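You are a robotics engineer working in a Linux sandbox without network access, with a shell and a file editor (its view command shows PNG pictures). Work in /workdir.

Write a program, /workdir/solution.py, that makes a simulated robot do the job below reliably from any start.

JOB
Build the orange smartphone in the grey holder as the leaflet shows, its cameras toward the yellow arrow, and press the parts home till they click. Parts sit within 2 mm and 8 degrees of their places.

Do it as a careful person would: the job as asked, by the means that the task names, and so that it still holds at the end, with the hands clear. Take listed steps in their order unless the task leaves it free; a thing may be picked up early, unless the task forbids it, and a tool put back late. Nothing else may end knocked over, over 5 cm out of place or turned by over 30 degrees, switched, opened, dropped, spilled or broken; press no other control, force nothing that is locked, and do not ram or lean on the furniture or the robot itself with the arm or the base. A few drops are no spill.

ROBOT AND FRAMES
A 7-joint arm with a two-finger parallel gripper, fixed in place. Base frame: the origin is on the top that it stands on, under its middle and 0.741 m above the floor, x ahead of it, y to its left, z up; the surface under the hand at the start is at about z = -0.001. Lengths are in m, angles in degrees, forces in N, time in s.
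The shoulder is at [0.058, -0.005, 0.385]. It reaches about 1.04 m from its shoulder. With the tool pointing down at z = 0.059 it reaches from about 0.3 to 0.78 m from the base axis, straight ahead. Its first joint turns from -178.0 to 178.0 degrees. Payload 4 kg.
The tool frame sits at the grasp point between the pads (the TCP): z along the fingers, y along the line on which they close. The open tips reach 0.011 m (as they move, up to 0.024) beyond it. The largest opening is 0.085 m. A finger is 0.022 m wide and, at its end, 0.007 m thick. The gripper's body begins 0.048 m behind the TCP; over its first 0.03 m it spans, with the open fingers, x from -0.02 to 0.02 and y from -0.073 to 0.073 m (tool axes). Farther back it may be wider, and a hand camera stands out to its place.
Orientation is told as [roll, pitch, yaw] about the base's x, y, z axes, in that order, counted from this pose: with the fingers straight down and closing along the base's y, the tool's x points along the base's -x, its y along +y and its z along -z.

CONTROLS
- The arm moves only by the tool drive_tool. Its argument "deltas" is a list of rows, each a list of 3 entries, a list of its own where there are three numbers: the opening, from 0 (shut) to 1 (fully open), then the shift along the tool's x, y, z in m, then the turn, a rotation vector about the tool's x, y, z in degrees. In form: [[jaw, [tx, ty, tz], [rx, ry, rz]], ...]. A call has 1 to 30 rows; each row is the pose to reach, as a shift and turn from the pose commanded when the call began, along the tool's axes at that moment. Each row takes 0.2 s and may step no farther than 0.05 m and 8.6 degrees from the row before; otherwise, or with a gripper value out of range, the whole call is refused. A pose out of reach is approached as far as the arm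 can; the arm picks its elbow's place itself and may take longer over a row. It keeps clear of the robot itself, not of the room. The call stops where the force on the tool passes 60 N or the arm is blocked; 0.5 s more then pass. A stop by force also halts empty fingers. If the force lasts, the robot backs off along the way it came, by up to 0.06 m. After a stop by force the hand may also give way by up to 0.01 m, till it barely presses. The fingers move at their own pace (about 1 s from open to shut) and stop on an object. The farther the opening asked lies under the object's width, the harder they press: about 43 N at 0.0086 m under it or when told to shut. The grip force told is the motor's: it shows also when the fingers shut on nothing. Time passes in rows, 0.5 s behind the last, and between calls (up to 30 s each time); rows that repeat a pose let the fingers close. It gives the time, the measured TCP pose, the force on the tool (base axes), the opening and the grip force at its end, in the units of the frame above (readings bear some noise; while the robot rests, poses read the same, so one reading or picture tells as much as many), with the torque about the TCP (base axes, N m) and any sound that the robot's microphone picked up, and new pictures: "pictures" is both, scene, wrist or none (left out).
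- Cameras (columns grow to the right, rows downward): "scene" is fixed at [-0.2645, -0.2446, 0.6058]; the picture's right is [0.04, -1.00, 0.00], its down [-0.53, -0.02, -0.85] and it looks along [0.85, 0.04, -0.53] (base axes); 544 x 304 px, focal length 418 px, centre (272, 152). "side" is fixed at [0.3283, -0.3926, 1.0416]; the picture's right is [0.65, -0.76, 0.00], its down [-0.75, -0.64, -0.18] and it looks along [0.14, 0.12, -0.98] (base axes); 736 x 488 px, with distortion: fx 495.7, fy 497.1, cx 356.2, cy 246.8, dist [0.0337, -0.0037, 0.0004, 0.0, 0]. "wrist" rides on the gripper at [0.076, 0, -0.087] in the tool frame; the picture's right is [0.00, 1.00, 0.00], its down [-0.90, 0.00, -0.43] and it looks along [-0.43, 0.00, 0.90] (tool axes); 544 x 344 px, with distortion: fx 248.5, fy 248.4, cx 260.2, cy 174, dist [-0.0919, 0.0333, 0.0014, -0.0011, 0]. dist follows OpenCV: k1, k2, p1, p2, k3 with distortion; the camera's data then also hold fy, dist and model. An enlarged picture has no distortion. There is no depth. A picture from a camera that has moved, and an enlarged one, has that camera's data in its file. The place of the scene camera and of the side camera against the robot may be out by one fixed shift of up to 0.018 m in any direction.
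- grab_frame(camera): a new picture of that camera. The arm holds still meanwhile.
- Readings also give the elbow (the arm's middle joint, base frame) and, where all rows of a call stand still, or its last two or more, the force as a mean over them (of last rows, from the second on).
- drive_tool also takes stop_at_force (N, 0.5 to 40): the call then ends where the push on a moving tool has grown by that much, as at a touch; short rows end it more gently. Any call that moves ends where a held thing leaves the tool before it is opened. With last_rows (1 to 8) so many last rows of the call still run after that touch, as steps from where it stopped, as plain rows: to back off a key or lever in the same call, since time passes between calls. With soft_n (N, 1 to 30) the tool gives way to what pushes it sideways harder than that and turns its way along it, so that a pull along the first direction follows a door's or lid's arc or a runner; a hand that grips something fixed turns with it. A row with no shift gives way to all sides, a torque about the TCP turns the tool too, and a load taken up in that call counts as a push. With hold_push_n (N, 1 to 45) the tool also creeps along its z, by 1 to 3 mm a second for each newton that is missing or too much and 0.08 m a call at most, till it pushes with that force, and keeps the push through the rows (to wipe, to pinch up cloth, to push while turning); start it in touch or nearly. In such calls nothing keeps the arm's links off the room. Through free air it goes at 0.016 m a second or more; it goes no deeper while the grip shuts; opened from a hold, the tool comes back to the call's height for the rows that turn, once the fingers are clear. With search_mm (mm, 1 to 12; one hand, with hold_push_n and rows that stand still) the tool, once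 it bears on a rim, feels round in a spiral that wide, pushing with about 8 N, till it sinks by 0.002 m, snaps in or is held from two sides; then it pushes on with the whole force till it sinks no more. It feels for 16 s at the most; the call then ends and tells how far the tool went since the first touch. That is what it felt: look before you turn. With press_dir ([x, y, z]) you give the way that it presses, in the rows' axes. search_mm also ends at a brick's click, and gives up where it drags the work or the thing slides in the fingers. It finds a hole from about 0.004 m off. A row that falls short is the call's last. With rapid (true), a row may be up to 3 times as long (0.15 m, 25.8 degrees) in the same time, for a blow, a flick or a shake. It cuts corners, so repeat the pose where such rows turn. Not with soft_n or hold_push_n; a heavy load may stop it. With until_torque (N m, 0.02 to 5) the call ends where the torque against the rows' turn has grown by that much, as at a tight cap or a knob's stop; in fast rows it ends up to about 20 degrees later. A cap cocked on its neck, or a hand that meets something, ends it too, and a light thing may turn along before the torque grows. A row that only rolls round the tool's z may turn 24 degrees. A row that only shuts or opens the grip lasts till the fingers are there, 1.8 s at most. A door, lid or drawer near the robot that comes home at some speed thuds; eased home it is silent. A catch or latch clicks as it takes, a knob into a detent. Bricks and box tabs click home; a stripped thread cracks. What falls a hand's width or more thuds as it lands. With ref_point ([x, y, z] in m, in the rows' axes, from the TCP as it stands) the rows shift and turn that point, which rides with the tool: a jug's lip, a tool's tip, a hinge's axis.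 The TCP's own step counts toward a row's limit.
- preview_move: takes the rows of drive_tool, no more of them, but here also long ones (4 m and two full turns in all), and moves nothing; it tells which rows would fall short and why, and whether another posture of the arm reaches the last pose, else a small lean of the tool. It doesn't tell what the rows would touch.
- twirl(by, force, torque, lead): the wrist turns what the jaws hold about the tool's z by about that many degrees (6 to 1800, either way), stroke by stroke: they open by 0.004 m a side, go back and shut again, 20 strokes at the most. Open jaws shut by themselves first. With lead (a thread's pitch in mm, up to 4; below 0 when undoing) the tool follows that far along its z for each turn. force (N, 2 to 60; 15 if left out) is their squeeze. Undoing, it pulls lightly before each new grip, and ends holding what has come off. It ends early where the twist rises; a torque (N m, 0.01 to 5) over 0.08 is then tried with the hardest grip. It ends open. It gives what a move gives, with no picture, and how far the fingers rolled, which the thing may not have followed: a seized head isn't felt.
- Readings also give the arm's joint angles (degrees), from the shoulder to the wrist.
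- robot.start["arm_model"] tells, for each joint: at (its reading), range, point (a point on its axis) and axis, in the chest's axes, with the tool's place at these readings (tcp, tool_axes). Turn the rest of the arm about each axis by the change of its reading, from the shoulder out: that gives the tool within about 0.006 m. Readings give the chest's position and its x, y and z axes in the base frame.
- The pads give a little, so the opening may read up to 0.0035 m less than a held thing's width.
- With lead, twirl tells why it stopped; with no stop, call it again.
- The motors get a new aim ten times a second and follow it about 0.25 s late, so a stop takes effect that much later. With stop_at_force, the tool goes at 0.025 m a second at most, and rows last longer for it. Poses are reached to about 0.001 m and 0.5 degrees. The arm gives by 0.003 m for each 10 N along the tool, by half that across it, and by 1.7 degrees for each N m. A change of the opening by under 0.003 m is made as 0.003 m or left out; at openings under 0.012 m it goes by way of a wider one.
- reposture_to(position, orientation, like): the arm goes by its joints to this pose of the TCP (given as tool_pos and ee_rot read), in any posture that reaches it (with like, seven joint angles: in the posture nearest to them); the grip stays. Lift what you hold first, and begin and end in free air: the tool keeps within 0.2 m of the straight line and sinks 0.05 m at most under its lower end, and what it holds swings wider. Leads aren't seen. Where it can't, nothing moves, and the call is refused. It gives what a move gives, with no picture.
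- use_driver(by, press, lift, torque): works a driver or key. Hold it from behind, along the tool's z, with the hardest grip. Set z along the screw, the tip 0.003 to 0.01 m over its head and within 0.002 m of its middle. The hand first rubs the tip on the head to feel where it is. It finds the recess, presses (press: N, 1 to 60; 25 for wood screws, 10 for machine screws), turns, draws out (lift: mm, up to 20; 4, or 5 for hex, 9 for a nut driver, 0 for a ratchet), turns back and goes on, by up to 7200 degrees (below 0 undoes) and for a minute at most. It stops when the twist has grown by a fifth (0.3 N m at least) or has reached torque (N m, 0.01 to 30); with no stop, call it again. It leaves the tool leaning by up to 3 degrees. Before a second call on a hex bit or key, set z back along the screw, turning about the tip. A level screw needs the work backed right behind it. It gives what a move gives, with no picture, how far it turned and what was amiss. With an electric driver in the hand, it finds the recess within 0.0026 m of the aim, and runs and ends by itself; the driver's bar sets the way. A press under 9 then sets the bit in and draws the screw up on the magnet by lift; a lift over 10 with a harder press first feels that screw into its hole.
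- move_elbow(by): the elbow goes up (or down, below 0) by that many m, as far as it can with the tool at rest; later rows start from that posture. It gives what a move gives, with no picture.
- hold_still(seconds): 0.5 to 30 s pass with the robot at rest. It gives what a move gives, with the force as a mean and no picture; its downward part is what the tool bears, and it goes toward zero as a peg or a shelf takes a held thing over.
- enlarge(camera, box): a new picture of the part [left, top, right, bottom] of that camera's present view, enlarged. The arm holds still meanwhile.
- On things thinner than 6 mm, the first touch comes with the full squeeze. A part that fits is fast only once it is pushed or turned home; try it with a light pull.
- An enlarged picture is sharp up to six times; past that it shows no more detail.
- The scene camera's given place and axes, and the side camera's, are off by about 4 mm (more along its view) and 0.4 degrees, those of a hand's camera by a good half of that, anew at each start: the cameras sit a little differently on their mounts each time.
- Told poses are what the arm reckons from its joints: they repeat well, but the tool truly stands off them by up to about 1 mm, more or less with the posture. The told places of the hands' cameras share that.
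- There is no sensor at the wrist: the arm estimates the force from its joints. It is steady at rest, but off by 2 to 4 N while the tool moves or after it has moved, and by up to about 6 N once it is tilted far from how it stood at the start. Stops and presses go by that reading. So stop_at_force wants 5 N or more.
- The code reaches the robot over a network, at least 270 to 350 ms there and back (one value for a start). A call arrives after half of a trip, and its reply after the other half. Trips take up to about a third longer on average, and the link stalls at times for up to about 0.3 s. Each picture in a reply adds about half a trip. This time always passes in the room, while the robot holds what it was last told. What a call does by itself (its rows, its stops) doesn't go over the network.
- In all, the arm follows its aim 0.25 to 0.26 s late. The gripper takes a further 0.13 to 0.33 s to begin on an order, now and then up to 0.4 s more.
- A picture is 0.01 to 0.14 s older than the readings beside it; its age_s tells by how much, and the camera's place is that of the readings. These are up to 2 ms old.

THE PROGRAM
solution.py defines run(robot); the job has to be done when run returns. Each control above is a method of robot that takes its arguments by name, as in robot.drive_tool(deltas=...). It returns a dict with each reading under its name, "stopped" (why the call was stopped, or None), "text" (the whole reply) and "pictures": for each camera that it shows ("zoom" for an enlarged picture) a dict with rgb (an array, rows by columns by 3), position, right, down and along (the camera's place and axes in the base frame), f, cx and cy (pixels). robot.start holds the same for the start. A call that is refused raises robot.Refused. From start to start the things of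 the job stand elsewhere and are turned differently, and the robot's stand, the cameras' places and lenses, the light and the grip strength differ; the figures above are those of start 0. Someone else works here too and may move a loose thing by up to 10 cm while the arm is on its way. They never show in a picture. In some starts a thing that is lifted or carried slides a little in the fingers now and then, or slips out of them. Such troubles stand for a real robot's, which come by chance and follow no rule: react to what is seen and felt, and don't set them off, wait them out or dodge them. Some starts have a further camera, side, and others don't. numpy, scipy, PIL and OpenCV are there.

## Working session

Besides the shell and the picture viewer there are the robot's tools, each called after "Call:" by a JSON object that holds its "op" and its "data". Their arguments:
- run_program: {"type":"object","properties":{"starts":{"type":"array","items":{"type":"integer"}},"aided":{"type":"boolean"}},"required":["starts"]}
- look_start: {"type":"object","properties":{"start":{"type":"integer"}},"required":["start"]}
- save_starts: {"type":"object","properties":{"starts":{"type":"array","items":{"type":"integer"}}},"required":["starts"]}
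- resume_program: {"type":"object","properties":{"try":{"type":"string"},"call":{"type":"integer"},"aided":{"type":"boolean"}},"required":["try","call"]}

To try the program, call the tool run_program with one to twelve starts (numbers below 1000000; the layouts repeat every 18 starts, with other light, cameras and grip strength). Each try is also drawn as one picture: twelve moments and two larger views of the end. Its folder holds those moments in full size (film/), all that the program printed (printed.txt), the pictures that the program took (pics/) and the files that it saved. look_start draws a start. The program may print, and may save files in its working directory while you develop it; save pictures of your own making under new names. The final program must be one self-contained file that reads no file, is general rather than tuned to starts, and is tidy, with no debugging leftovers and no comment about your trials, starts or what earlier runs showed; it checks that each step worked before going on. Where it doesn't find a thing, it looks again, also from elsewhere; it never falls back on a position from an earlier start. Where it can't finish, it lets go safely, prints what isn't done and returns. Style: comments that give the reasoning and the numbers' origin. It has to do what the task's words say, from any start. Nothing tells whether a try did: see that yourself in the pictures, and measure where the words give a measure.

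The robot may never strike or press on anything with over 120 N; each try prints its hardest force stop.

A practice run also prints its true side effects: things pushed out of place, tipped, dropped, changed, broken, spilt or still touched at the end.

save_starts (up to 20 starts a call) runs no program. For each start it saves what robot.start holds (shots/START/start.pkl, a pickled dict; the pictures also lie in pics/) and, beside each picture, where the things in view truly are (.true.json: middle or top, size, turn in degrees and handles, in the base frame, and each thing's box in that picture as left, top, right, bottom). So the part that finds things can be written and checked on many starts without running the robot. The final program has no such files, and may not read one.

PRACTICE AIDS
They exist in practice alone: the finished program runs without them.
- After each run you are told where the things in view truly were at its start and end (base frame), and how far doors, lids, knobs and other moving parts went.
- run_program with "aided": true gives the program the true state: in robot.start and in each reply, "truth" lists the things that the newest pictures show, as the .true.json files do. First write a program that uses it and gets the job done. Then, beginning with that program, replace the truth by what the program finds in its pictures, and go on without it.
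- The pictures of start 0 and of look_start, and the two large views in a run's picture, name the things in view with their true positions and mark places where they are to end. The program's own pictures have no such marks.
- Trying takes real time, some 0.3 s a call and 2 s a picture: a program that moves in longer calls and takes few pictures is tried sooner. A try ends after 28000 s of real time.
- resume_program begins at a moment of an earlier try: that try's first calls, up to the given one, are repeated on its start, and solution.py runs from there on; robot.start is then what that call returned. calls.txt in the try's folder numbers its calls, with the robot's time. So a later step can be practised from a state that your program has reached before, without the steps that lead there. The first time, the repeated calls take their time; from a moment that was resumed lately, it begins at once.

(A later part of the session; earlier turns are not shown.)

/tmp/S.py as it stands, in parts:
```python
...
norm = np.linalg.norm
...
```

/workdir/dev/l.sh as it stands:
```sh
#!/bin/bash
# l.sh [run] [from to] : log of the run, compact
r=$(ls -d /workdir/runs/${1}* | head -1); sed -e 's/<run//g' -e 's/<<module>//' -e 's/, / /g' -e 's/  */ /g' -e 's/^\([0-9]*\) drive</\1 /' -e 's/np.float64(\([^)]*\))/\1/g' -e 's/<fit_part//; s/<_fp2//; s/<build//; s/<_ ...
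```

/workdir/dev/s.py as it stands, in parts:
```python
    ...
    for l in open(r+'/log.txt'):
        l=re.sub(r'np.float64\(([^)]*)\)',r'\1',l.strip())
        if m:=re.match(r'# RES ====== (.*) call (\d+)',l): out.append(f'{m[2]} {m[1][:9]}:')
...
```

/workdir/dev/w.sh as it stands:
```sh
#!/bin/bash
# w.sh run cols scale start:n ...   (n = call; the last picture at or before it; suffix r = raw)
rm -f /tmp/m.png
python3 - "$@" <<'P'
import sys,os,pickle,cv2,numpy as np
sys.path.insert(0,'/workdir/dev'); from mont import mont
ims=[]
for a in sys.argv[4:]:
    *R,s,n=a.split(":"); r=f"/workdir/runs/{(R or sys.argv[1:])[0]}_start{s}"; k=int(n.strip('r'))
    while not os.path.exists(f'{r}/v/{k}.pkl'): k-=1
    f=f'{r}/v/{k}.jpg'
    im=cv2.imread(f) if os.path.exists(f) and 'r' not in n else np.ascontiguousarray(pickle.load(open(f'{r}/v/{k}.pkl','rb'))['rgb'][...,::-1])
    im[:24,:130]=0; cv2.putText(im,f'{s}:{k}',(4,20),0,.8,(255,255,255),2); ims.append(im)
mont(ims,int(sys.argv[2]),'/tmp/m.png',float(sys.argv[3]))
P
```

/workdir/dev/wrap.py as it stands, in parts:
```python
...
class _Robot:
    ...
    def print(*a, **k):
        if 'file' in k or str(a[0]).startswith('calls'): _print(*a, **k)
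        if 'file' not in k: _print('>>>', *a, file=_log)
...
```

```bash
cd /workdir && dev/l.sh 039_start4 557 610 | cut -c1-170; dev/w.sh 039 3 1.0 4:575 4:585 4:600 3:545 3:555 5:620
```

```text
557 look<audit<attempt {box: [187 0 283 60]}
 # RES ====== small shield call 557 real 1191
 # RES plan small shield 0 [252.66 -173.84 1.02 -62.64 0.0] (w 16 yaw 0 shift -5.5 lean 0 foot 0 turn 0 doubts 0)
558 follow<travel<travel<approach 28 t 1072.3 [301.3 -265.3 86.6] [0.1 -0.1 -172.5] F [-0.4 -1.3 1.4] o 46.1 0.0 [-66 45 -25 123 51 23 6] 
559 follow<travel<travel<approach 17 t 1076.6 [250.2 -169.0 66.1] [0.4 0.0 -62.7] F [0.2 -1.3 1.0] o 46.1 0.1 [-63 49 -28 142 109 22 50] 
560 follow<reposture<travel<travel 5 t 1078.7 [251.1 -168.8 116.0] [-0.1 0.0 -62.7] F [-1.9 0.5 -1.2] o 46.1 0.1 [-62 37 -28 141 72 17 85] 
561 reposture<travel<travel<approach<pick 0 t 1081.1 [250.2 -169.0 116.3] [-0.1 0.2 -62.5] F [-1.9 -0.1 1.4] o 46.1 0.1 [-50 33 -10 142 46 8 112] 
562 follow<move<travel<travel 5 t 1082.9 [250.6 -169.2 65.4] [0.2 -0.1 -62.5] F [-1.4 -0.4 0.8] o 46.1 0.2 [-34 44 12 143 48 -11 111] 
563 look<examine<g<approach<pick {box: [211 153 309 215]}
 # readings 563 [(0.97 0 [250.58 -177.14 3.9 -62.72 0.93]) (0.97 0 [250.76 -177.44 3.33 -62.49 1.47])]
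 # fit examine small shield [563] [250.4 -176.78 4.55 -62.82 0.04] d [-0.4 0. 0.65] [ 0. -0.04 -0.11] share 0.98
 # RES examine 563 0 [250.4 -176.78 4.55 -62.82 0.0]
 # RES plan small shield 0 [250.4 -176.78 4.55 -62.82 0.0] (w 16 yaw 0 shift -5.5 lean 0 foot 0 turn 0 doubts 0)
564 follow<pick 7 t 1086.5 [247.9 -171.5 30.9] [-0.1 -0.1 -63.2] F [-0.9 -1.0 2.1] o 20.9 0.1 
565 touch<pick 22 {stop_at_force: 6.0} t 1089.7 [247.2 -171.9 21.3] [-0.1 -0.1 -63.2] F [-0.2 0.0 2.2] o 20.9 0.0 row 12 
 # fit pick small shield [563] [250.44 -176.86 4.41 -62.82 0.04] d [0.01 0. 0. ] [ 0. -0.04 0.01] share 0.97
566 jog<settle<pick 8 t 1092.2 [248.1 -171.7 27.4] [-0.1 -0.1 -63.2] F [0.3 0.2 1.1] o 20.9 0.1 
567 jog<settle<pick 6 t 1094.2 [248.2 -171.7 26.9] [-0.1 -0.1 -63.2] F [0.2 -0.5 0.9] o 20.9 0.0 
568 grip<pick 1 t 1095.7 [248.3 -171.7 27.0] [-0.1 -0.1 -63.2] F [0.2 -0.5 0.9] o 18.0 0.1 
569 grip<pick 1 t 1097.3 [248.3 -171.7 27.0] [-0.1 -0.1 -63.2] F [0.3 -0.5 1.0] o 16.0 27.5 
570 pick<attempt 9 t 1099.9 [247.4 -172.3 65.7] [-0.1 -0.1 -63.2] F [-0.2 -1.5 -0.4] o 16.0 27.4 
571 follow<travel<travel<place 15 t 1103.7 [375.5 -428.8 66.1] [0.0 -0.2 -83.4] F [-0.6 0.4 0.3] o 16.0 27.5 [-68 58 -25 88 33 41 125] 
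572 follow<move<travel<travel 4 t 1105.3 [374.0 -429.6 54.9] [0.0 -0.2 -83.4] F [-0.6 -0.4 1.5] o 16.0 27.3 [-68 59 -25 88 34 40 124] 
573 look<place<attempt {box: [183 163 337 261]}
 # spot small shield 573 [(0.78 [374.36 -435.19 32.42 -83.7 0.45]) (0.7 [378.46 -434.74 32.42 -83.45 0.34])] 0.0s
 # RES hold 573 [ 0.02 -0.29 0.15] [-0.05 -0.24 -0.3 ] o 16.0
 # fit locate main board [573] [372.47 -424.82 20.06 -82.32 0.0] d [0.33 -0.87 0.0 0.67 0.0]
 # RES shift 0.9
574 jog<place 9 t 1108.5 [373.5 -430.6 48.1] [-0.1 0.3 -82.3] F [0.1 0.9 3.0] o 16.0 27.3 
575 look<place<attempt {box: [180 169 340 270]}
 # spot small shield 575 [(0.77 [373.91 -435.97 25.58 -82.65 0.42]) (0.72 [377.98 -435.41 25.57 -82.48 0.37])] 0.0s
 # RES hold 575 [-0. -0.27 0.15] [-0.02 -0.7 -0.35] o 16.0
 # fit locate main board [575] [372.44 -423.82 20.06 -82.28 0.0] d [-1.0 0.1 0.0 0.04 0.0]
 # RES shift 1.0
576 jog<place 9 t 1111.7 [373.3 -429.0 49.0] [-0.1 0.3 -82.3] F [0.2 -0.4 1.4] o 16.0 26.8 
577 jog<settle<place 9 t 1114.3 [373.5 -429.3 47.7] [-0.1 0.4 -82.3] F [-0.8 0.0 2.6] o 16.0 27.5 
578 look<place<attempt {box: [180 169 340 271]}
 # spot small shield 578 [(0.81 [373.89 -434.61 25.17 -82.59 0.24]) (0.69 [377.96 -434.03 25.16 -82.22 0.3])] 0.0s
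 # RES hold 578 [-0.02 -0.29 0.15] [ 0.03 -0.63 -0.29] o 16.0
 # fit locate main board [578] [372.64 -424.84 20.06 -82.73 0.0] d [1.04 0.06 0.0 -0.45 0.0]
 # RES shift 1.0
579 jog<place 9 t 1117.4 [373.9 -431.0 47.6] [-0.1 0.3 -82.3] F [0.5 -0.9 2.4] o 16.0 27.4 
580 jog<settle<place 9 t 1120.1 [373.7 -431.0 48.0] [-0.1 0.3 -82.3] F [-2.0 -0.3 0.8] o 16.0 27.5 
581 jog<settle<place 9 t 1122.7 [373.7 -430.1 48.0] [-0.1 0.3 -82.3] F [-0.8 0.5 0.7] o 16.0 27.2 
582 look<place<attempt {box: [180 169 341 271]}
 # spot small shield 582 [(0.79 [374.13 -435.45 25.48 -82.8 0.29]) (0.69 [378.18 -434.96 25.47 -82.5 0.12])] 0.0s
 # RES hold 582 [-0.02 -0.25 0.15] [-0.01 -0.57 -0.5 ] o 16.0
 # fit locate main board [582] [372.51 -423.57 20.06 -82.85 0.0] d [-1.28 0.03 0.0 -0.12 0.0]
 # RES shift 1.3
583 jog<place 9 t 1126.0 [374.0 -429.2 48.6] [-0.1 0.3 -82.3] F [1.2 1.8 2.5] o 16.0 27.2 
584 jog<settle<place 9 t 1128.5 [373.6 -428.5 47.7] [-0.1 0.4 -82.3] F [0.4 0.4 3.3] o 16.0 27.1 
585 jog<settle<place 9 t 1131.2 [373.6 -429.6 47.6] [-0.1 0.3 -82.3] F [-1.8 -1.8 2.3] o 16.0 27.1 
586 jog<settle<place 9 t 1133.9 [372.9 -428.7 48.1] [-0.1 0.3 -82.3] F [-0.7 0.1 2.5] o 16.0 27.0 
587 jog<settle<place 9 t 1136.5 [373.1 -429.6 48.3] [-0.1 0.4 -82.3] F [-1.1 -0.6 3.7] o 16.0 27.3 
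588 jog<settle<place 9 t 1139.1 [373.3 -429.4 48.1] [-0.1 0.4 -82.3] F [-1.0 -0.8 3.5] o 16.0 27.5 
589 look<place<attempt {box: [181 168 342 270]}
 # spot small shield 589 [(0.82 [373.74 -434.74 25.57 -83.0 0.22]) (0.71 [377.77 -434.2 25.56 -82.37 0.14])] 0.0s
 # RES hold 589 [ 0.01 -0.24 0.15] [-0.12 -0.37 -0.7 ] o 16.0
 # fit locate main board [589] [372.78 -424.75 20.06 -82.67 0.0] d [1.21 0.12 0.0 0.17 0.0]
 # RES shift 1.2
590 jog<place 9 t 1142.3 [373.9 -430.3 47.6] [-0.1 0.3 -82.3] F [-1.1 -0.6 2.8] o 16.0 27.1 
591 look<place<attempt {box: [180 169 341 270]}
 # spot small shield 591 [(0.82 [374.3 -435.67 25.08 -82.65 0.28]) (0.71 [378.39 -435.14 25.07 -82.52 0.11])] 0.0s
 # RES hold 591 [-0.01 -0.28 0.15] [-0.08 -0.51 -0.35] o 16.0
 # fit locate main board [591] [372.58 -423.88 20.06 -83.61 0.0] d [-0.89 -0.09 0.0 -0.94 0.0]
 # RES shift 0.9
592 jog<place 9 t 1145.4 [373.4 -430.0 47.9] [-0.1 0.3 -82.3] F [0.6 0.1 2.3] o 16.0 26.9 
593 jog<settle<place 9 t 1148.0 [373.4 -429.0 47.8] [-0.1 0.4 -82.3] F [-1.0 0.2 5.1] o 16.0 27.5 
594 jog<settle<place 9 t 1150.7 [373.6 -429.8 47.8] [-0.1 0.3 -82.3] F [-2.9 -1.4 3.7] o 16.0 27.3 
595 look<place<attempt {box: [179 167 343 271]}
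 # spot small shield 595 [(0.8 [374.02 -435.17 25.28 -82.72 0.25]) (0.68 [378.07 -434.66 25.27 -82.79 0.03])] 0.0s
 # RES hold 595 [-0. -0.27 0.15] [ 0.01 -0.54 -0.42] o 16.0
 # fit locate main board [595] [372.77 -423.26 20.06 -81.84 0.0] d [-0.6 0.26 0.0 1.77 0.0]
596 jog<place 9 t 1153.8 [373.4 -428.3 47.9] [-0.1 0.3 -82.3] F [-0.5 -0.1 1.2] o 16.0 27.7 
597 jog<settle<place 9 t 1156.4 [374.9 -428.6 48.4] [0.0 0.3 -82.3] F [1.1 -0.5 3.7] o 16.0 27.5 
598 jog<settle<place 9 t 1159.0 [373.1 -428.8 48.0] [-0.1 0.3 -82.3] F [-1.1 0.4 3.5] o 16.0 27.3 
599 jog<settle<place 9 t 1161.6 [373.8 -429.3 47.7] [-0.1 0.3 -82.3] F [-0.8 -0.4 3.1] o 16.0 27.1 
600 jog<settle<place 9 t 1164.2 [373.7 -428.3 47.7] [-0.1 0.4 -82.3] F [1.0 1.5 3.7] o 16.0 27.4 
601 jog<settle<place 9 t 1166.8 [373.7 -429.4 47.6] [-0.1 0.3 -82.3] F [-1.3 -1.0 3.4] o 16.0 27.4 
602 jog<settle<place 9 t 1169.4 [373.4 -428.6 47.6] [-0.1 0.3 -82.3] F [0.4 -1.0 3.0] o 16.0 27.2 
603 jog<settle<place 9 t 1172.1 [373.6 -428.7 47.5] [-0.1 0.3 -82.3] F [-1.6 -0.4 3.4] o 16.0 27.5 
604 look<place<attempt {box: [180 169 341 271]}
 # spot small shield 604 [(0.79 [374.08 -434.58 24.97 -82.7 0.43]) (0.72 [378.13 -434.05 24.97 -82.61 0.5])] 0.0s
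 # RES hold 604 [ 0.51 -0.27 0.15] [-0.03 0.11 -0.4 ] o 16.0
 # fit locate main board [604] [372.75 -422.57 20.06 -81.97 0.0] d [-0.68 0.08 0.0 -0.13 0.0]
605 jog<place 9 t 1175.2 [373.7 -428.4 47.5] [-0.2 0.3 -82.3] F [-2.7 -1.7 2.1] o 16.0 27.6 
606 jog<settle<place 9 t 1177.9 [373.5 -426.6 47.3] [-0.2 0.3 -82.3] F [-3.5 -1.7 3.2] o 16.0 27.2 
607 jog<settle<place 9 t 1180.5 [375.6 -427.7 48.4] [0.0 0.3 -82.3] F [-0.9 0.0 4.9] o 16.0 27.4 
608 jog<settle<place 9 t 1183.2 [372.7 -427.9 47.6] [-0.1 0.4 -82.3] F [-0.7 2.4 3.6] o 16.0 27.8 
609 jog<settle<place 9 t 1185.8 [373.5 -427.5 47.6] [-0.1 0.4 -82.3] F [-0.6 0.7 3.3] o 16.0 27.7 
610 look<place<attempt {box: [181 170 340 271]}
 # spot small shield 610 [(0.79 [374.01 -433.53 25.06 -82.96 0.37]) (0.65 [370.05 -434.01 25.07 -83.18 0.29])] 0.0s
 # RES hold 610 [ 0.7 -0.26 0.15] [-0.1 -0.08 -0.66] o 16.0
 # fit locate main board [610] [372.61 -421.3 20.06 -82.12 0.0] d [-1.28 0.04 0.0 -0.15 0.0]
 # RES shift 1.3
```

View /tmp/m.png

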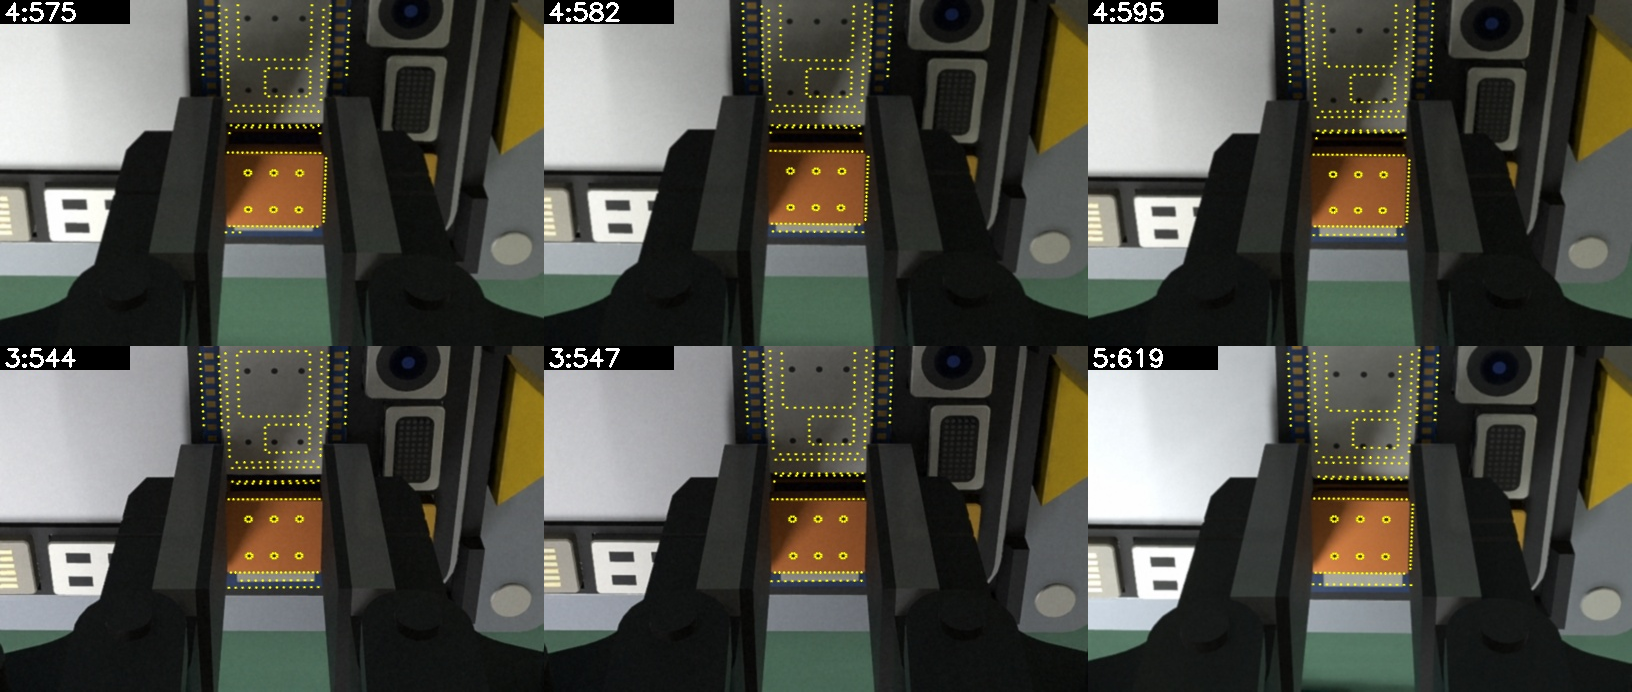

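```bash
cd /workdir && dev/l.sh 039_start0 680 706 | grep -v 'spot' | cut -c1-150; dev/w.sh 039 3 1.0 0:684 0:690 0:693 0:704r 6:700 6:720
```

```text
680 follow<move<travel<travel 4 t 1379.7 [553.0 -230.0 56.8] [-0.1 0.0 -140.2] F [-0.9 1.0 -1.1] o 52.4 34.8 [-29 57 -6 85 8 38 59] 
681 look<place<attempt {box: [161 139 362 266]}
 # RES hold 681 [ 0.22 0.64 -0.28] [-0.02 0.02 -0.1 ] o 52.4
 # fit locate frame [681] [591.5 -197.05 23.56 -49.85 0.0] d [-0.27 0.26 0.0 0.05 0.0]
682 jog<place 9 t 1383.7 [553.2 -229.6 50.1] [-0.4 -0.3 -140.2] F [1.9 1.6 -2.6] o 52.4 35.5 
683 jog<settle<place 9 t 1386.3 [553.3 -229.6 49.8] [-0.4 -0.3 -140.2] F [1.3 2.4 -1.7] o 52.4 34.9 
684 jog<settle<place 9 t 1389.0 [553.2 -229.6 50.0] [-0.4 -0.3 -140.2] F [2.5 2.2 -2.3] o 52.4 35.1 
685 jog<settle<place 9 t 1391.7 [553.1 -229.6 49.7] [-0.3 -0.2 -140.1] F [3.9 3.2 0.2] o 52.4 35.3 
686 look<place<attempt {box: [156 143 368 277]}
 # RES hold 686 [ 0.17 0.72 -0.28] [ 0.13 -0.03 -0.08] o 52.4
 # fit locate frame [686] [591.57 -197.02 23.56 -49.68 0.0] d [0.02 0.08 0.0 0.17 0.0]
687 jog<place 9 t 1395.6 [552.9 -229.4 50.4] [0.3 -0.1 -139.9] F [2.8 2.2 0.6] o 52.4 34.6 
688 jog<settle<place 6 t 1397.6 [552.8 -229.4 49.4] [0.2 0.0 -139.9] F [2.2 3.5 0.2] o 52.4 35.0 
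689 jog<settle<place 6 t 1399.7 [552.7 -229.3 49.7] [0.3 -0.1 -139.9] F [2.9 1.9 0.9] o 52.4 35.9 
690 look<place<attempt {box: [157 143 368 277]}
 # RES hold 690 [ 0.19 0.68 -0.28] [-0.04 -0.2 0.04] o 52.4
 # fit locate frame [690] [591.41 -196.95 23.56 -49.81 0.0] d [-0.16 -0.08 0.0 -0.13 0.0]
691 grip<let_go<place 1 t 1402.4 [551.8 -230.4 49.6] [0.0 -0.5 -139.9] F [0.4 1.0 0.8] o 56.8 0.0 
692 let_go<place 5 t 1404.3 [551.8 -229.8 62.8] [0.0 -0.4 -139.9] F [0.2 1.2 -2.0] o 56.8 0.0 
693 follow<travel<travel<look_down_on 7 t 1406.5 [518.6 -258.4 86.9] [-0.1 0.2 -139.8] F [1.5 1.5 -0.5] o 0.0 34.0 [-34 52 -7 89 9 39 63] 
694 look<look_down_on<inspect<g<seat_part {box: [191 68 333 158]}
 # fit locate frame [694] [591.62 -196.73 23.56 -49.83 0.0] d [-0.03 0.3 0.0 -0.01 0.0]
 # RES inspect 694 narrow bracket [0.15 -0.15 1.2 -0.05 0.0]
695 follow<travel<travel<feel 7 t 1410.1 [553.4 -228.8 71.9] [0.3 0.0 -139.8] F [1.7 -1.1 0.6] o 0.0 34.3 [-29 55 -6 86 9 39 59] 
696 follow<move<travel<travel 4 t 1411.7 [552.8 -229.2 61.4] [-0.4 -0.1 -139.8] F [-0.2 0.5 0.8] o 0.0 34.6 [-29 57 -6 85 8 39 59] 
697 touch<feel<g<put_finger_on 15 {stop_at_force: 6.0} t 1414.7 [554.1 -229.0 56.6] [-0.4 -0.1 -139.8] F [0.2 0.9 1.4] o 0.0 33.0 row 11 
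 # RES feel 697 z 33.06 off 0.10
698 press<seat_part 2 t 1416.0 [554.1 -229.1 56.4] [-0.3 0.0 -139.7] F [0.3 1.3 5.3] o 0.0 33.3 
699 press<seat_part 2 t 1417.2 [554.3 -229.2 56.2] [-0.3 0.0 -139.7] F [-1.2 2.1 10.6] o 0.0 33.3 
700 press<seat_part 2 t 1418.5 [554.7 -229.3 56.0] [0.0 0.0 -139.8] F [-3.4 2.0 16.3] o 0.0 33.1 
701 press<seat_part 2 t 1419.7 [554.7 -229.3 55.9] [0.2 0.2 -139.8] F [-2.1 2.1 18.8] o 0.0 33.0 
702 press<seat_part 2 t 1421.0 [554.8 -229.3 55.7] [0.4 0.2 -139.8] F [-2.3 1.8 23.5] o 0.0 32.9 
703 press<seat_part 2 t 1422.2 [554.4 -229.0 54.5] [0.5 0.2 -139.8] F [-2.3 1.2 27.1] o 0.0 33.2 {heard: snap}
704 rise<press<seat_part 6 t 1424.3 [550.1 -227.0 61.6] [-0.2 0.0 -139.8] F [1.2 0.1 -0.2] o 0.0 34.7 
705 follow<travel<travel<look_down_on 7 t 1426.5 [557.6 -225.5 127.8] [-0.2 0.0 -139.8] F [0.7 1.0 -2.8] o 0.0 34.7 [-29 50 -8 84 8 46 59] 
706 look<look_down_on<audit {box: [117 0 407 183]}
 # fit locate frame [706] [591.75 -197.12 23.56 -49.66 0.0] d [0.38 -0.15 0.0 0.17 0.0]
```

View /tmp/m.png

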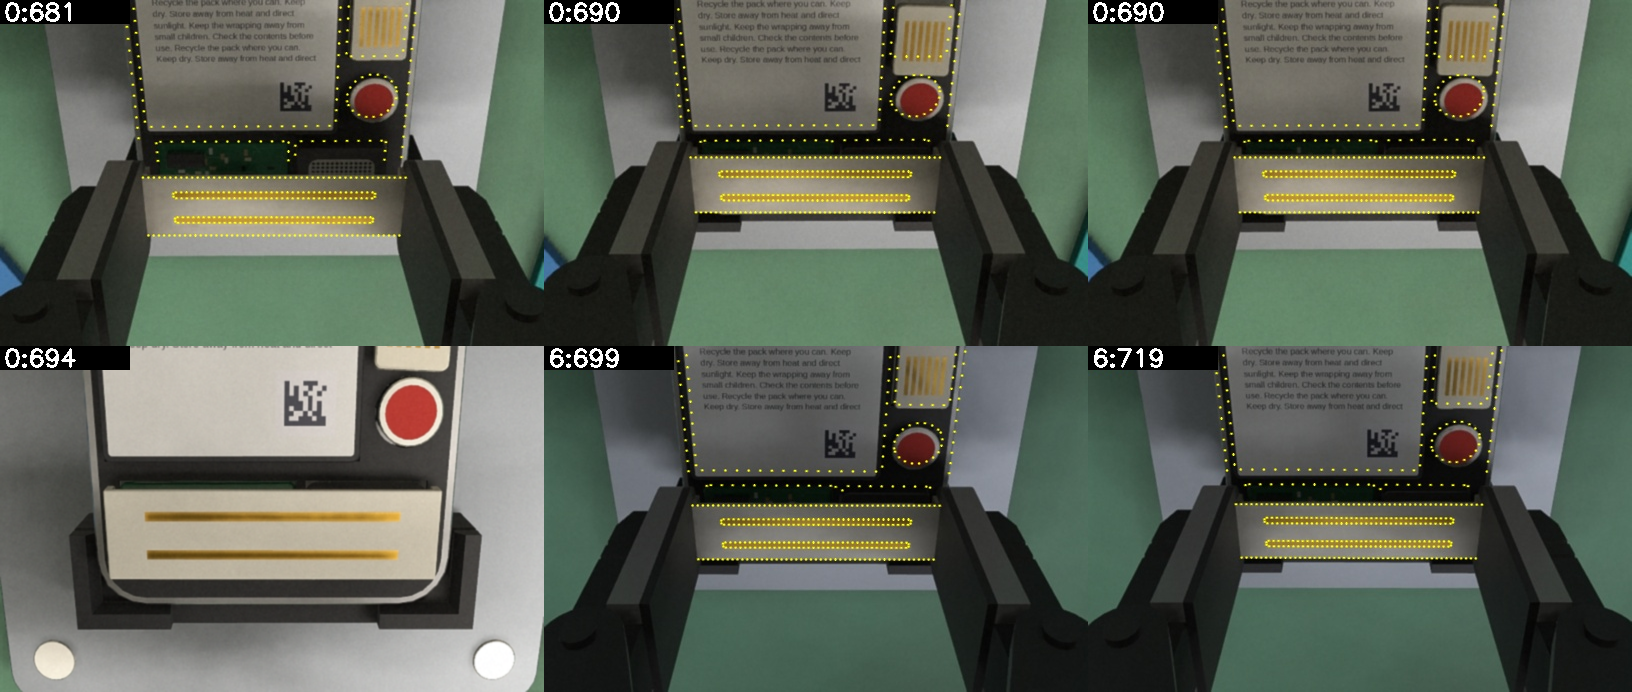

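```bash
cd /workdir && grep -h TEST runs/038*/log.txt | sed 's/np.float64//g' | cut -c1-260; python3 - <<'E'
# tool jump at release per part (coupling indicator)
import re,glob,collections,numpy as np
R=collections.defaultdict(list)
for r in glob.glob('/workdir/runs/039*')+glob.glob('/workdir/runs/034*'):
    cur=None;prev=None
    for l in open(r+'/log.txt'):
        if m:=re.match(r'\s*# RES ====== (.*) call',l): cur=m[1]
        if m:=re.match(r'\d+ drive<(\S+) .* t \S+ (\[.*?\]) (\[.*?\]) F (\[.*?\])',l):
            p,F=np.array(eval(m[2])),np.array(eval(m[4]))
            if m[1].startswith('grip<let_go<place'): R[cur,r[14:17] if cur=='battery' else ''].append(np.linalg.norm((p-prev[0])[:2]))
            prev=p,F
for k,v in R.items(): print(k,np.round(sorted(v),1))
E
```

```text
   # TEST 7 26 [([0.0, 6.9], 0.9), ([-1.1, 6.6], 1.4), ([0.9, 6.4], 1.3), ([0.1, 6.2], 2.0)] [0.2 0.1] [0.24, 0.14, 6.21, 0.25, 0.29]
   # TEST 6 38 [([0.5, 6.6], 1.3), ([-0.7, 6.3], 0.9), ([1.5, 6.3], 0.1), ([0.5, 6.1], 0.0)] [0.  0.4] [0.17, 0.46, 6.13, 0.18, 0.1]
   # TEST 5.5 52 [([0.1, 5.7], 1.0), ([-0.7, 5.5], 1.0), ([1.2, 5.3], 0.4), ([0.1, 5.1], 0.8)] [0.1 0.2] [0.24, 0.14, 5.14, -0.39, 0.05]
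   # TEST 5 65 [([0.2, 4.9], 1.2), ([-0.6, 4.8], 1.4), ([0.9, 4.9], 0.6), ([0.6, 5.2], 0.2)] [-0.3  0.3] [-0.08, 0.56, 5.16, 0.04, 0.19]
   # TEST 4.5 80 [([0.0, 4.5], 1.0), ([-0.7, 4.2], 1.2), ([1.0, 4.4], 1.1), ([0.2, 4.1], 1.2)] [-0.1  0.2] [-0.14, 0.22, 4.07, 0.04, 0.29]
   # TEST 4 94 [([0.1, 3.5], 0.3), ([-0.7, 3.4], 1.2), ([1.4, 3.7], 0.1), ([0.3, 3.4], 0.9)] [ 0.2 -0.4] [0.32, 0.35, 3.39, -0.01, 0.2]
   # TEST 3.5 108 [([0.4, 3.5], 0.2), ([-0.3, 3.5], 1.7), ([1.2, 3.5], 1.1), ([0.4, 3.2], 1.5)] [0.1 0.4] [0.52, 0.43, 3.2, -0.05, 0.18]
   # TEST 5 123 [([0.3, 4.4], 1.5), ([-0.6, 4.3], 1.2), ([0.7, 4.5], 0.6), ([-0.2, 4.4], 1.5)] [-0.  0.] [0.54, -0.18, 4.41, 0.35, 0.39]
   # TEST drop 129 [0.22, 0.65, 1.41, 0.12, 0.0]
   # TEST 5 148 [] [ 0.  -0.3] [-0.03, -0.5, 4.81, -0.1, 0.21]
   # TEST drop 154 [0.47, 0.83, 1.41, -0.46, 0.0]
   # TEST 5 177 [] [ 0.3 -0. ] [-0.18, 0.11, 5.11, -0.05, 0.16]
   # TEST drop 183 [0.69, 0.4, 1.41, -0.11, 0.0]
   # TEST 6 204 [] [-0.3 -0.1] [-0.29, 0.23, 6.21, 0.11, 0.3]
   # TEST drop 210 [0.22, 0.21, 1.41, 0.09, 0.0]
   # TEST 7 228 [] [ 0.1 -0. ] [-0.07, -0.04, 6.91, -0.13, 0.45]
   # TEST drop 234 [0.23, 0.39, 1.41, -0.12, 0.0]
('frame', '') [0.  0.  0.  0.  0.1 0.1 0.1 0.1 0.1 0.1 0.1 0.1 0.1 0.2 0.4 0.5 0.8]
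('headphone jack', '') [0.  0.  0.  0.  0.  0.  0.  0.  0.  0.  0.  0.1 0.1 0.1 0.1 0.1 0.1 0.1
 0.1 0.1]
('earpiece', '') [0.  0.  0.  0.  0.  0.  0.1 0.1 0.1 0.1 0.1 0.1 0.1 0.1 0.1 0.1 0.1 0.1
 0.1 0.6]
('front camera', '') [0.  0.  0.  0.  0.  0.  0.  0.  0.  0.1 0.1 0.1 0.1 0.2 0.3 0.4 0.5 0.5]
('rear camera', '') [0.  0.  0.  0.  0.  0.  0.  0.  0.  0.  0.  0.  0.1 0.1 0.1 0.1 0.1 0.1]
('vibration motor', '') [0.  0.  0.  0.  0.  0.  0.  0.  0.  0.  0.1 0.1 0.1 0.1 0.1 0.1 0.1 0.1]
('memory card reader', '') [0.  0.  0.  0.  0.  0.  0.  0.  0.  0.1 0.1 0.1 0.1 0.1 0.1 0.1 0.1]
('sim reader', '') [0.  0.  0.  0.  0.  0.  0.  0.  0.  0.  0.  0.  0.  0.  0.1 0.1 0.1 0.1]
('loudspeaker', '') [0.  0.  0.  0.1 0.1 0.1 0.1 0.1 0.1 0.1 0.1 0.1 0.1 0.1 0.1 0.1 0.3]
('charging port board', '') [0.  0.  0.  0.  0.  0.  0.  0.  0.  0.1 0.1 0.1 0.1 0.1 0.1 0.1 0.1 0.1]
('main board', '') [0.  0.  0.  0.  0.  0.  0.  0.  0.  0.  0.  0.1 0.1 0.1 0.1 0.1 0.3]
('large shield', '') [0.  0.  0.  0.  0.  0.  0.  0.  0.  0.  0.  0.1 0.1 0.1 0.1 0.1 0.1]
('small shield', '') [0.  0.  0.  0.  0.  0.  0.  0.1 0.1 0.1 0.1 0.1 0.1 0.1 0.2 0.4 0.4 0.4
 0.5 0.9]
('battery', '039') [0.  0.  0.  0.  0.  0.1 0.1 0.1 0.1]
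('wide bracket', '') [0.  0.  0.  0.  0.  0.  0.  0.1 0.1 0.1 0.1 0.7 0.9 1.  1.4]
('narrow bracket', '') [0.  0.  0.  0.  0.  0.  0.1 0.1 0.1 0.4 0.5 0.9 1.1 1.4 1.4]
('orange cover', '') [0.  0.  0.  0.  0.  0.  0.  0.  0.1 0.1 0.1 0.1 0.1 0.2 0.9 0.9 1. ]
('fingerprint sensor', '') [0.  0.  0.  0.  0.  0.  0.1 0.1 0.1 0.1 0.7]
('camera glass', '') [0.  0.  0.  0.  0.  0.  0.1 0.1 0.1 0.1 0.1]
('battery', '034') [0.  0.1 0.1 0.6 0.6 0.7 1.8]
```

```bash
cd /workdir && dev/l.sh 039_start1 574 610 | grep -E 'press|touch|inspect ' | cut -c1-130; dev/l.sh 039_start16 612 640 | grep -E 'press|touch|inspect ' | cut -c1-130;  dev/l.sh 039_start2 321 372 | grep -v '# [sf]' | cut -c1-170
```

```text
 # RES inspect 576 battery [-0.06 0.09 1.41 -0.42 0.0]
579 touch<feel<g<put_finger_on 15 {stop_at_force: 6.0} t 1162.0 [512.8 -227.6 50.3] [0.1 -0.1 -146.7] F [-0.8 -0.1 0.8] o 0.0 28.0
580 press<seat_part 2 t 1163.3 [513.4 -227.9 50.2] [0.2 0.0 -146.7] F [-0.6 0.4 5.6] o 0.0 27.9 
581 press<seat_part 2 t 1164.5 [513.2 -227.8 49.6] [0.3 0.1 -146.7] F [-0.7 0.6 9.8] o 0.0 27.9 {heard: snap}
582 rise<press<seat_part 5 t 1166.4 [511.8 -227.1 57.4] [-0.1 0.3 -146.7] F [0.6 -0.4 -0.7] o 0.0 30.3 {heard: pop}
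585 touch<feel<g<put_finger_on 15 {stop_at_force: 6.0} t 1173.1 [512.4 -227.7 50.3] [0.1 -0.1 -147.2] F [-0.8 0.4 0.6] o 0.0 28.2 
 # RES inspect 590 battery [-0.17 0.09 1.41 0.34 0.0]
593 touch<feel<g<put_finger_on 15 {stop_at_force: 6.0} t 1191.8 [512.8 -227.6 50.2] [-0.3 -0.1 -146.7] F [-0.3 -0.4 1.1] o 0.0 29.
594 press<seat_part 2 t 1193.0 [512.8 -227.9 50.0] [-0.1 0.1 -146.6] F [-0.5 0.1 5.5] o 0.0 27.5 
595 press<seat_part 2 t 1194.3 [513.0 -228.1 49.4] [0.0 0.0 -146.7] F [-1.8 0.1 10.0] o 0.0 28.0 {heard: snap}
596 rise<press<seat_part 5 t 1196.2 [511.6 -226.8 57.6] [-0.2 0.0 -146.6] F [-0.7 -0.6 -1.3] o 0.0 30.5 {heard: pop}
599 touch<feel<g<put_finger_on 15 {stop_at_force: 6.0} t 1202.9 [512.3 -227.0 50.2] [-0.1 0.3 -146.3] F [-0.3 1.4 0.6] o 0.0 27.6 
 # RES inspect 604 battery [-0.12 -0.09 1.41 -0.28 0.0]
607 touch<feel<g<put_finger_on 15 {stop_at_force: 6.0} t 1221.2 [513.3 -228.3 50.2] [0.3 -0.2 -146.7] F [0.3 -0.4 1.6] o 0.0 30.0 
608 press<seat_part 2 t 1222.5 [513.6 -228.4 50.0] [0.4 -0.1 -146.7] F [0.2 -0.2 5.6] o 0.0 27.4 
609 press<seat_part 2 t 1223.7 [513.1 -228.4 48.9] [0.4 -0.1 -146.7] F [-1.7 0.0 9.5] o 0.0 28.0 {heard: snap}
610 rise<press<seat_part 5 t 1225.6 [512.2 -227.6 57.5] [0.3 -0.2 -146.7] F [-1.4 -2.0 -0.6] o 0.0 30.5 
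 # RES inspect 619 battery [0.34 0.06 1.4 -0.71 0.0]
622 touch<feel<g<put_finger_on 15 {stop_at_force: 6.0} t 1226.1 [584.5 255.4 50.0] [0.0 0.2 177.3] F [1.5 -0.7 2.6] o 0.0 29.7 row
623 press<seat_part 2 t 1227.3 [584.6 255.2 49.9] [-0.1 0.2 177.3] F [0.8 -0.2 6.5] o 0.0 29.5 
624 press<seat_part 2 t 1228.7 [584.8 255.5 49.7] [-0.1 0.3 177.3] F [-0.6 -1.9 11.4] o 0.0 30.2 
625 press<seat_part 2 t 1230.0 [584.8 255.5 49.3] [-0.1 0.4 177.4] F [-1.9 -2.5 16.3] o 0.0 30.3 {heard: snap}
626 rise<press<seat_part 5 t 1231.9 [583.1 254.6 57.3] [0.0 0.2 177.3] F [1.6 0.4 0.2] o 0.0 31.9 {heard: pop}
629 touch<feel<g<put_finger_on 15 {stop_at_force: 6.0} t 1238.6 [585.0 254.7 49.9] [0.0 0.2 176.8] F [0.6 0.5 3.0] o 0.0 29.7 row 
 # RES inspect 634 battery [-0.17 -0.31 1.4 0.35 0.0]
637 touch<feel<g<put_finger_on 15 {stop_at_force: 6.0} t 1257.5 [584.9 255.1 49.8] [0.0 0.2 177.7] F [1.0 0.1 3.7] o 0.0 29.5 row 
638 press<seat_part 2 t 1258.8 [585.0 255.0 49.7] [-0.1 0.3 177.7] F [0.2 0.1 7.7] o 0.0 29.4 
639 press<seat_part 2 t 1260.0 [585.2 255.4 49.5] [0.0 0.3 177.7] F [-0.9 -1.8 12.9] o 0.0 30.0 
640 press<seat_part 2 t 1261.3 [585.2 255.3 49.1] [-0.1 0.4 177.7] F [-2.5 -1.8 17.2] o 0.0 29.3 {heard: snap}
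321 look<look_down_on<audit {box: [160 37 358 163]}
 # RES ====== vibration motor call 321 real 758
 # RES plan vibration motor 0 [396.08 94.21 -3.08 -11.03 0.0] (w 9.9 yaw 0 shift 0.0 lean 0 foot 0 turn 0 doubts 0)
322 follow<travel<travel<approach 14 t 616.6 [396.1 94.8 62.7] [0.4 -0.2 -11.0] F [0.7 0.5 -3.3] o 40.1 0.1 [14 45 -2 126 5 9 148] 
323 look<examine<g<approach<pick {box: [211 149 302 206]}
 # readings 323 [(0.98 0 [400.42 95.46 0.03 -11.03 0.37]) (0.98 0 [400.44 95.46 -0.0 -11.03 0.34])]
 # RES examine 323 0 [400.55 95.44 -0.17 -11.05 0.0]
 # RES plan vibration motor 0 [400.55 95.44 -0.17 -11.05 0.0] (w 9.9 yaw 0 shift 0.0 lean 0 foot 0 turn 0 doubts 0)
324 follow<pick 7 t 619.8 [400.8 94.5 27.2] [-0.3 -0.3 -11.0] F [0.7 -0.7 -0.9] o 14.8 0.1 
325 touch<pick 22 {stop_at_force: 6.0} t 622.9 [400.9 94.7 20.1] [-0.3 -0.3 -11.0] F [0.0 -0.9 0.7] o 14.8 0.1 row 11 
326 jog<settle<pick 8 t 625.3 [400.7 95.2 20.1] [-0.3 -0.3 -11.0] F [0.0 -0.7 0.0] o 14.8 0.0 
327 grip<pick 1 t 627.0 [400.8 95.2 20.1] [-0.3 -0.3 -11.0] F [0.1 -0.7 0.0] o 10.8 0.0 
328 grip<pick 1 t 628.6 [400.6 95.6 20.1] [-0.3 -0.3 -11.0] F [-0.1 0.4 0.3] o 9.7 44.5 
329 pick<attempt 9 t 631.2 [401.1 95.1 63.9] [-0.4 -0.3 -10.9] F [-1.2 1.4 -4.4] o 9.7 43.8 
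330 follow<travel<lay_aside 12 t 635.8 [409.7 -32.8 64.5] [-0.1 0.1 -60.6] F [1.0 0.7 -3.1] o 10.1 44.1 [-5 45 1 125 -5 10 130] 
331 follow<move<travel<lay_aside 5 t 637.6 [411.7 -32.5 26.3] [0.1 0.1 -60.0] F [-2.2 -1.6 9.1] o 9.7 43.7 [-5 51 0 124 -4 5 130] 
332 follow<move<travel<lay_aside 4 t 639.3 [411.7 -32.6 26.2] [0.2 0.1 -59.9] F [-2.6 -0.9 18.9] o 9.7 44.4 [-5 51 0 124 -4 4 130] 
333 follow<move<travel<lay_aside 4 t 641.0 [411.7 -32.6 26.2] [0.2 0.1 -59.9] F [-2.6 -0.9 18.9] o 9.7 43.5 [-5 51 0 124 -4 4 130] 
>>> the hand met something
334 follow<move<recover<attempt 4 t 642.7 [410.4 -31.5 55.3] [-0.3 0.1 -60.2] F [0.0 -0.9 -4.6] o 9.7 44.0 
335 follow<move<recover<attempt 4 t 644.4 [411.5 -33.1 64.6] [0.3 0.1 -60.0] F [0.4 -0.4 -4.4] o 10.1 43.8 
336 follow<travel<lay_aside<recover 6 t 647.2 [410.7 -32.1 65.2] [0.3 0.1 -60.0] F [0.1 -0.2 -4.6] o 10.1 43.8 [-4 45 2 125 -10 10 136] 
337 follow<move<travel<lay_aside 5 t 649.0 [411.9 -33.5 26.1] [0.0 -0.1 -60.2] F [-0.5 -2.1 10.0] o 9.7 43.6 [-5 51 1 124 -10 5 135] 
338 follow<move<travel<lay_aside 4 t 650.6 [411.8 -33.4 26.1] [0.1 -0.3 -60.3] F [-0.9 -4.0 18.7] o 9.7 43.9 [-5 51 1 124 -10 4 135] 
339 follow<move<travel<lay_aside 4 t 652.3 [411.8 -33.3 26.1] [0.1 -0.3 -60.3] F [-0.9 -3.8 18.6] o 9.7 43.4 [-5 51 1 124 -10 4 135] 
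340 follow<move<recover<attempt 4 t 653.9 [409.5 -32.0 55.0] [-0.4 0.1 -60.2] F [2.8 1.6 -5.0] o 9.7 43.5 
341 follow<move<recover<attempt 4 t 655.6 [411.5 -33.5 64.4] [0.0 -0.4 -60.3] F [1.2 0.4 -4.5] o 9.7 44.4 
342 follow<travel<lay_aside<recover 6 t 658.6 [411.4 -32.4 64.7] [0.4 0.1 -60.3] F [1.7 0.2 -4.3] o 9.7 43.6 [-5 45 2 125 -8 10 134] 
343 follow<move<travel<lay_aside 5 t 660.5 [411.2 -32.4 25.8] [0.1 0.0 -60.4] F [-1.6 -2.3 5.2] o 9.7 44.3 [-5 51 1 124 -8 5 133] 
344 follow<move<travel<lay_aside 4 t 662.1 [411.3 -32.3 25.7] [-0.2 -0.1 -60.1] F [-2.1 -1.0 13.0] o 9.7 43.4 [-4 51 1 124 -8 5 133] 
345 follow<move<travel<lay_aside 4 t 663.8 [411.3 -32.4 25.7] [0.2 0.0 -60.3] F [-2.1 -2.3 13.0] o 9.7 44.1 [-5 51 1 124 -8 4 133] 
>>> the hand met something
346 follow<move<recover<attempt 4 t 665.5 [409.8 -32.7 57.7] [-0.2 0.0 -60.2] F [0.9 -0.5 -5.3] o 9.7 43.1 
347 follow<move<recover<attempt 4 t 667.1 [411.7 -32.7 63.9] [0.2 -0.1 -60.3] F [0.9 0.1 -5.7] o 9.7 43.7 
348 follow<travel<lay_aside<recover 6 t 670.0 [410.5 -32.4 65.1] [0.2 -0.1 -60.2] F [0.6 0.0 -5.6] o 9.7 43.6 [-4 45 2 125 -6 10 132] 
349 follow<move<travel<lay_aside 5 t 671.8 [411.0 -32.2 23.0] [0.2 0.5 -60.4] F [0.8 -1.9 1.0] o 9.7 43.1 [-6 52 0 124 -6 4 131] 
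350 touch<lay_aside<recover<attempt 17 {stop_at_force: 6.0} t 673.5 [411.0 -32.1 23.0] [0.1 0.4 -60.4] F [1.5 -0.9 -0.6] o 9.7 43.7 row 4y 
351 grip<let_go<lay_aside<recover 1 t 674.9 [411.0 -32.1 22.9] [0.1 0.4 -60.4] F [1.7 -0.1 -1.1] o 14.1 0.0 
352 let_go<lay_aside<recover<attempt 5 t 676.8 [410.6 -32.0 35.3] [0.1 0.4 -60.4] F [0.9 -1.2 -2.2] o 14.1 0.0 
 # RES ====== vibration motor call 352 real 849
 # RES plan vibration motor 0 [411.09 -31.54 2.73 -60.45 0.81] (w 9.9 yaw 0 shift 0.0 lean 0 foot 0 turn tip-1 doubts 0)
353 follow<travel<travel<approach 6 t 678.9 [411.1 -32.0 64.3] [0.3 -0.1 -60.3] F [0.3 -0.1 -0.6] o 40.1 0.1 [-5 45 1 125 -5 10 130] 
354 look<examine<g<approach<pick {box: [212 151 303 209]}
 # readings 354 [(0.98 0 [410.79 -31.88 -0.1 -60.45 0.17]) (0.98 0 [410.77 -31.84 -0.02 -60.45 0.2])]
 # RES examine 354 0 [410.81 -31.89 -0.12 -11.05 0.0]
 # RES plan vibration motor 0 [410.81 -31.89 -0.12 -11.05 0.0] (w 9.9 yaw -90 shift 0.0 lean 0 foot 0 turn 0 doubts 0)
355 follow<travel<travel<approach 11 t 682.8 [411.1 -31.7 64.1] [0.2 -0.1 -100.8] F [-0.4 1.0 -1.3] o 40.1 0.1 [-1 45 6 125 -22 10 106] 
356 look<examine<g<approach<pick {box: [212 150 303 208]}
 # readings 356 [(0.99 0 [409.77 -31.78 0.24 -11.05 0.17]) (0.99 0 [409.78 -31.75 0.31 -11.05 0.23])]
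 # RES examine 356 0 [409.76 -31.81 0.2 -11.05 0.0]
 # RES plan vibration motor 0 [409.76 -31.81 0.2 -11.05 0.0] (w 9.9 yaw -90 shift 0.0 lean 0 foot 0 turn 0 doubts 0)
357 follow<pick 7 t 686.1 [409.5 -31.7 27.6] [-0.1 0.3 -101.3] F [0.3 -0.1 -1.7] o 14.8 0.1 
358 touch<pick 22 {stop_at_force: 6.0} t 689.3 [409.4 -31.9 19.9] [-0.1 0.2 -101.3] F [-0.4 0.3 -0.5] o 14.8 0.0 row 11 
359 grip<pick 1 t 690.8 [409.4 -31.9 19.9] [-0.1 0.3 -101.3] F [0.2 0.4 -1.2] o 12.0 0.1 
360 grip<pick 1 t 692.3 [409.6 -32.0 19.9] [-0.1 0.2 -101.3] F [0.5 0.5 -1.1] o 9.7 44.5 
361 pick<attempt 9 t 694.9 [409.0 -31.0 63.9] [-0.1 0.2 -101.3] F [0.8 -0.2 -3.7] o 9.7 43.4 
362 follow<travel<lay_aside 7 t 698.2 [411.0 -31.7 64.5] [-0.1 -0.3 -110.2] F [-0.1 -0.9 -1.8] o 9.7 43.2 [0 45 7 125 -24 12 99] 
363 follow<move<travel<lay_aside 5 t 700.1 [410.3 -31.9 26.4] [0.1 0.2 -110.2] F [-1.0 -0.3 10.9] o 9.7 43.3 [-4 51 2 125 -24 5 99] 
364 follow<move<travel<lay_aside 4 t 701.9 [410.4 -31.8 26.3] [0.1 0.1 -110.3] F [-3.1 -2.7 20.9] o 9.7 43.7 [-4 51 2 125 -24 5 99] 
365 follow<move<travel<lay_aside 4 t 703.5 [410.4 -31.8 26.3] [0.1 0.1 -110.3] F [-3.1 -2.6 20.8] o 9.7 43.8 [-4 51 2 125 -24 5 99] 
>>> the hand met something
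366 follow<move<recover<attempt 4 t 705.2 [410.5 -31.3 55.7] [0.0 0.1 -110.2] F [0.3 -0.9 -2.7] o 9.7 43.7 
367 follow<move<recover<attempt 4 t 706.9 [410.1 -31.2 64.2] [0.0 0.1 -110.2] F [0.1 -0.9 -2.9] o 9.7 43.4 
368 follow<travel<lay_aside<recover 6 t 709.7 [410.7 -32.1 65.1] [0.0 0.1 -110.2] F [-0.1 -1.0 -2.0] o 9.7 43.9 [-1 45 6 125 -23 11 98] 
369 follow<move<travel<lay_aside 5 t 711.7 [410.3 -31.7 26.0] [-0.1 0.0 -110.2] F [-2.3 -0.4 11.6] o 9.7 43.8 [-4 51 2 124 -23 5 98] 
370 follow<move<travel<lay_aside 4 t 713.4 [410.4 -31.7 25.9] [-0.2 0.1 -110.2] F [-3.9 -0.5 21.2] o 9.7 43.9 [-4 51 2 124 -23 5 98] 
371 follow<move<travel<lay_aside 4 t 715.1 [410.4 -31.6 25.9] [0.1 0.0 -110.2] F [-3.7 -0.7 21.1] o 9.7 43.9 [-4 51 2 125 -23 4 98] 
372 follow<move<recover<attempt 4 t 716.8 [410.4 -30.7 56.8] [0.3 -0.1 -110.2] F [-0.1 -0.9 -1.6] o 9.7 44.0 
```

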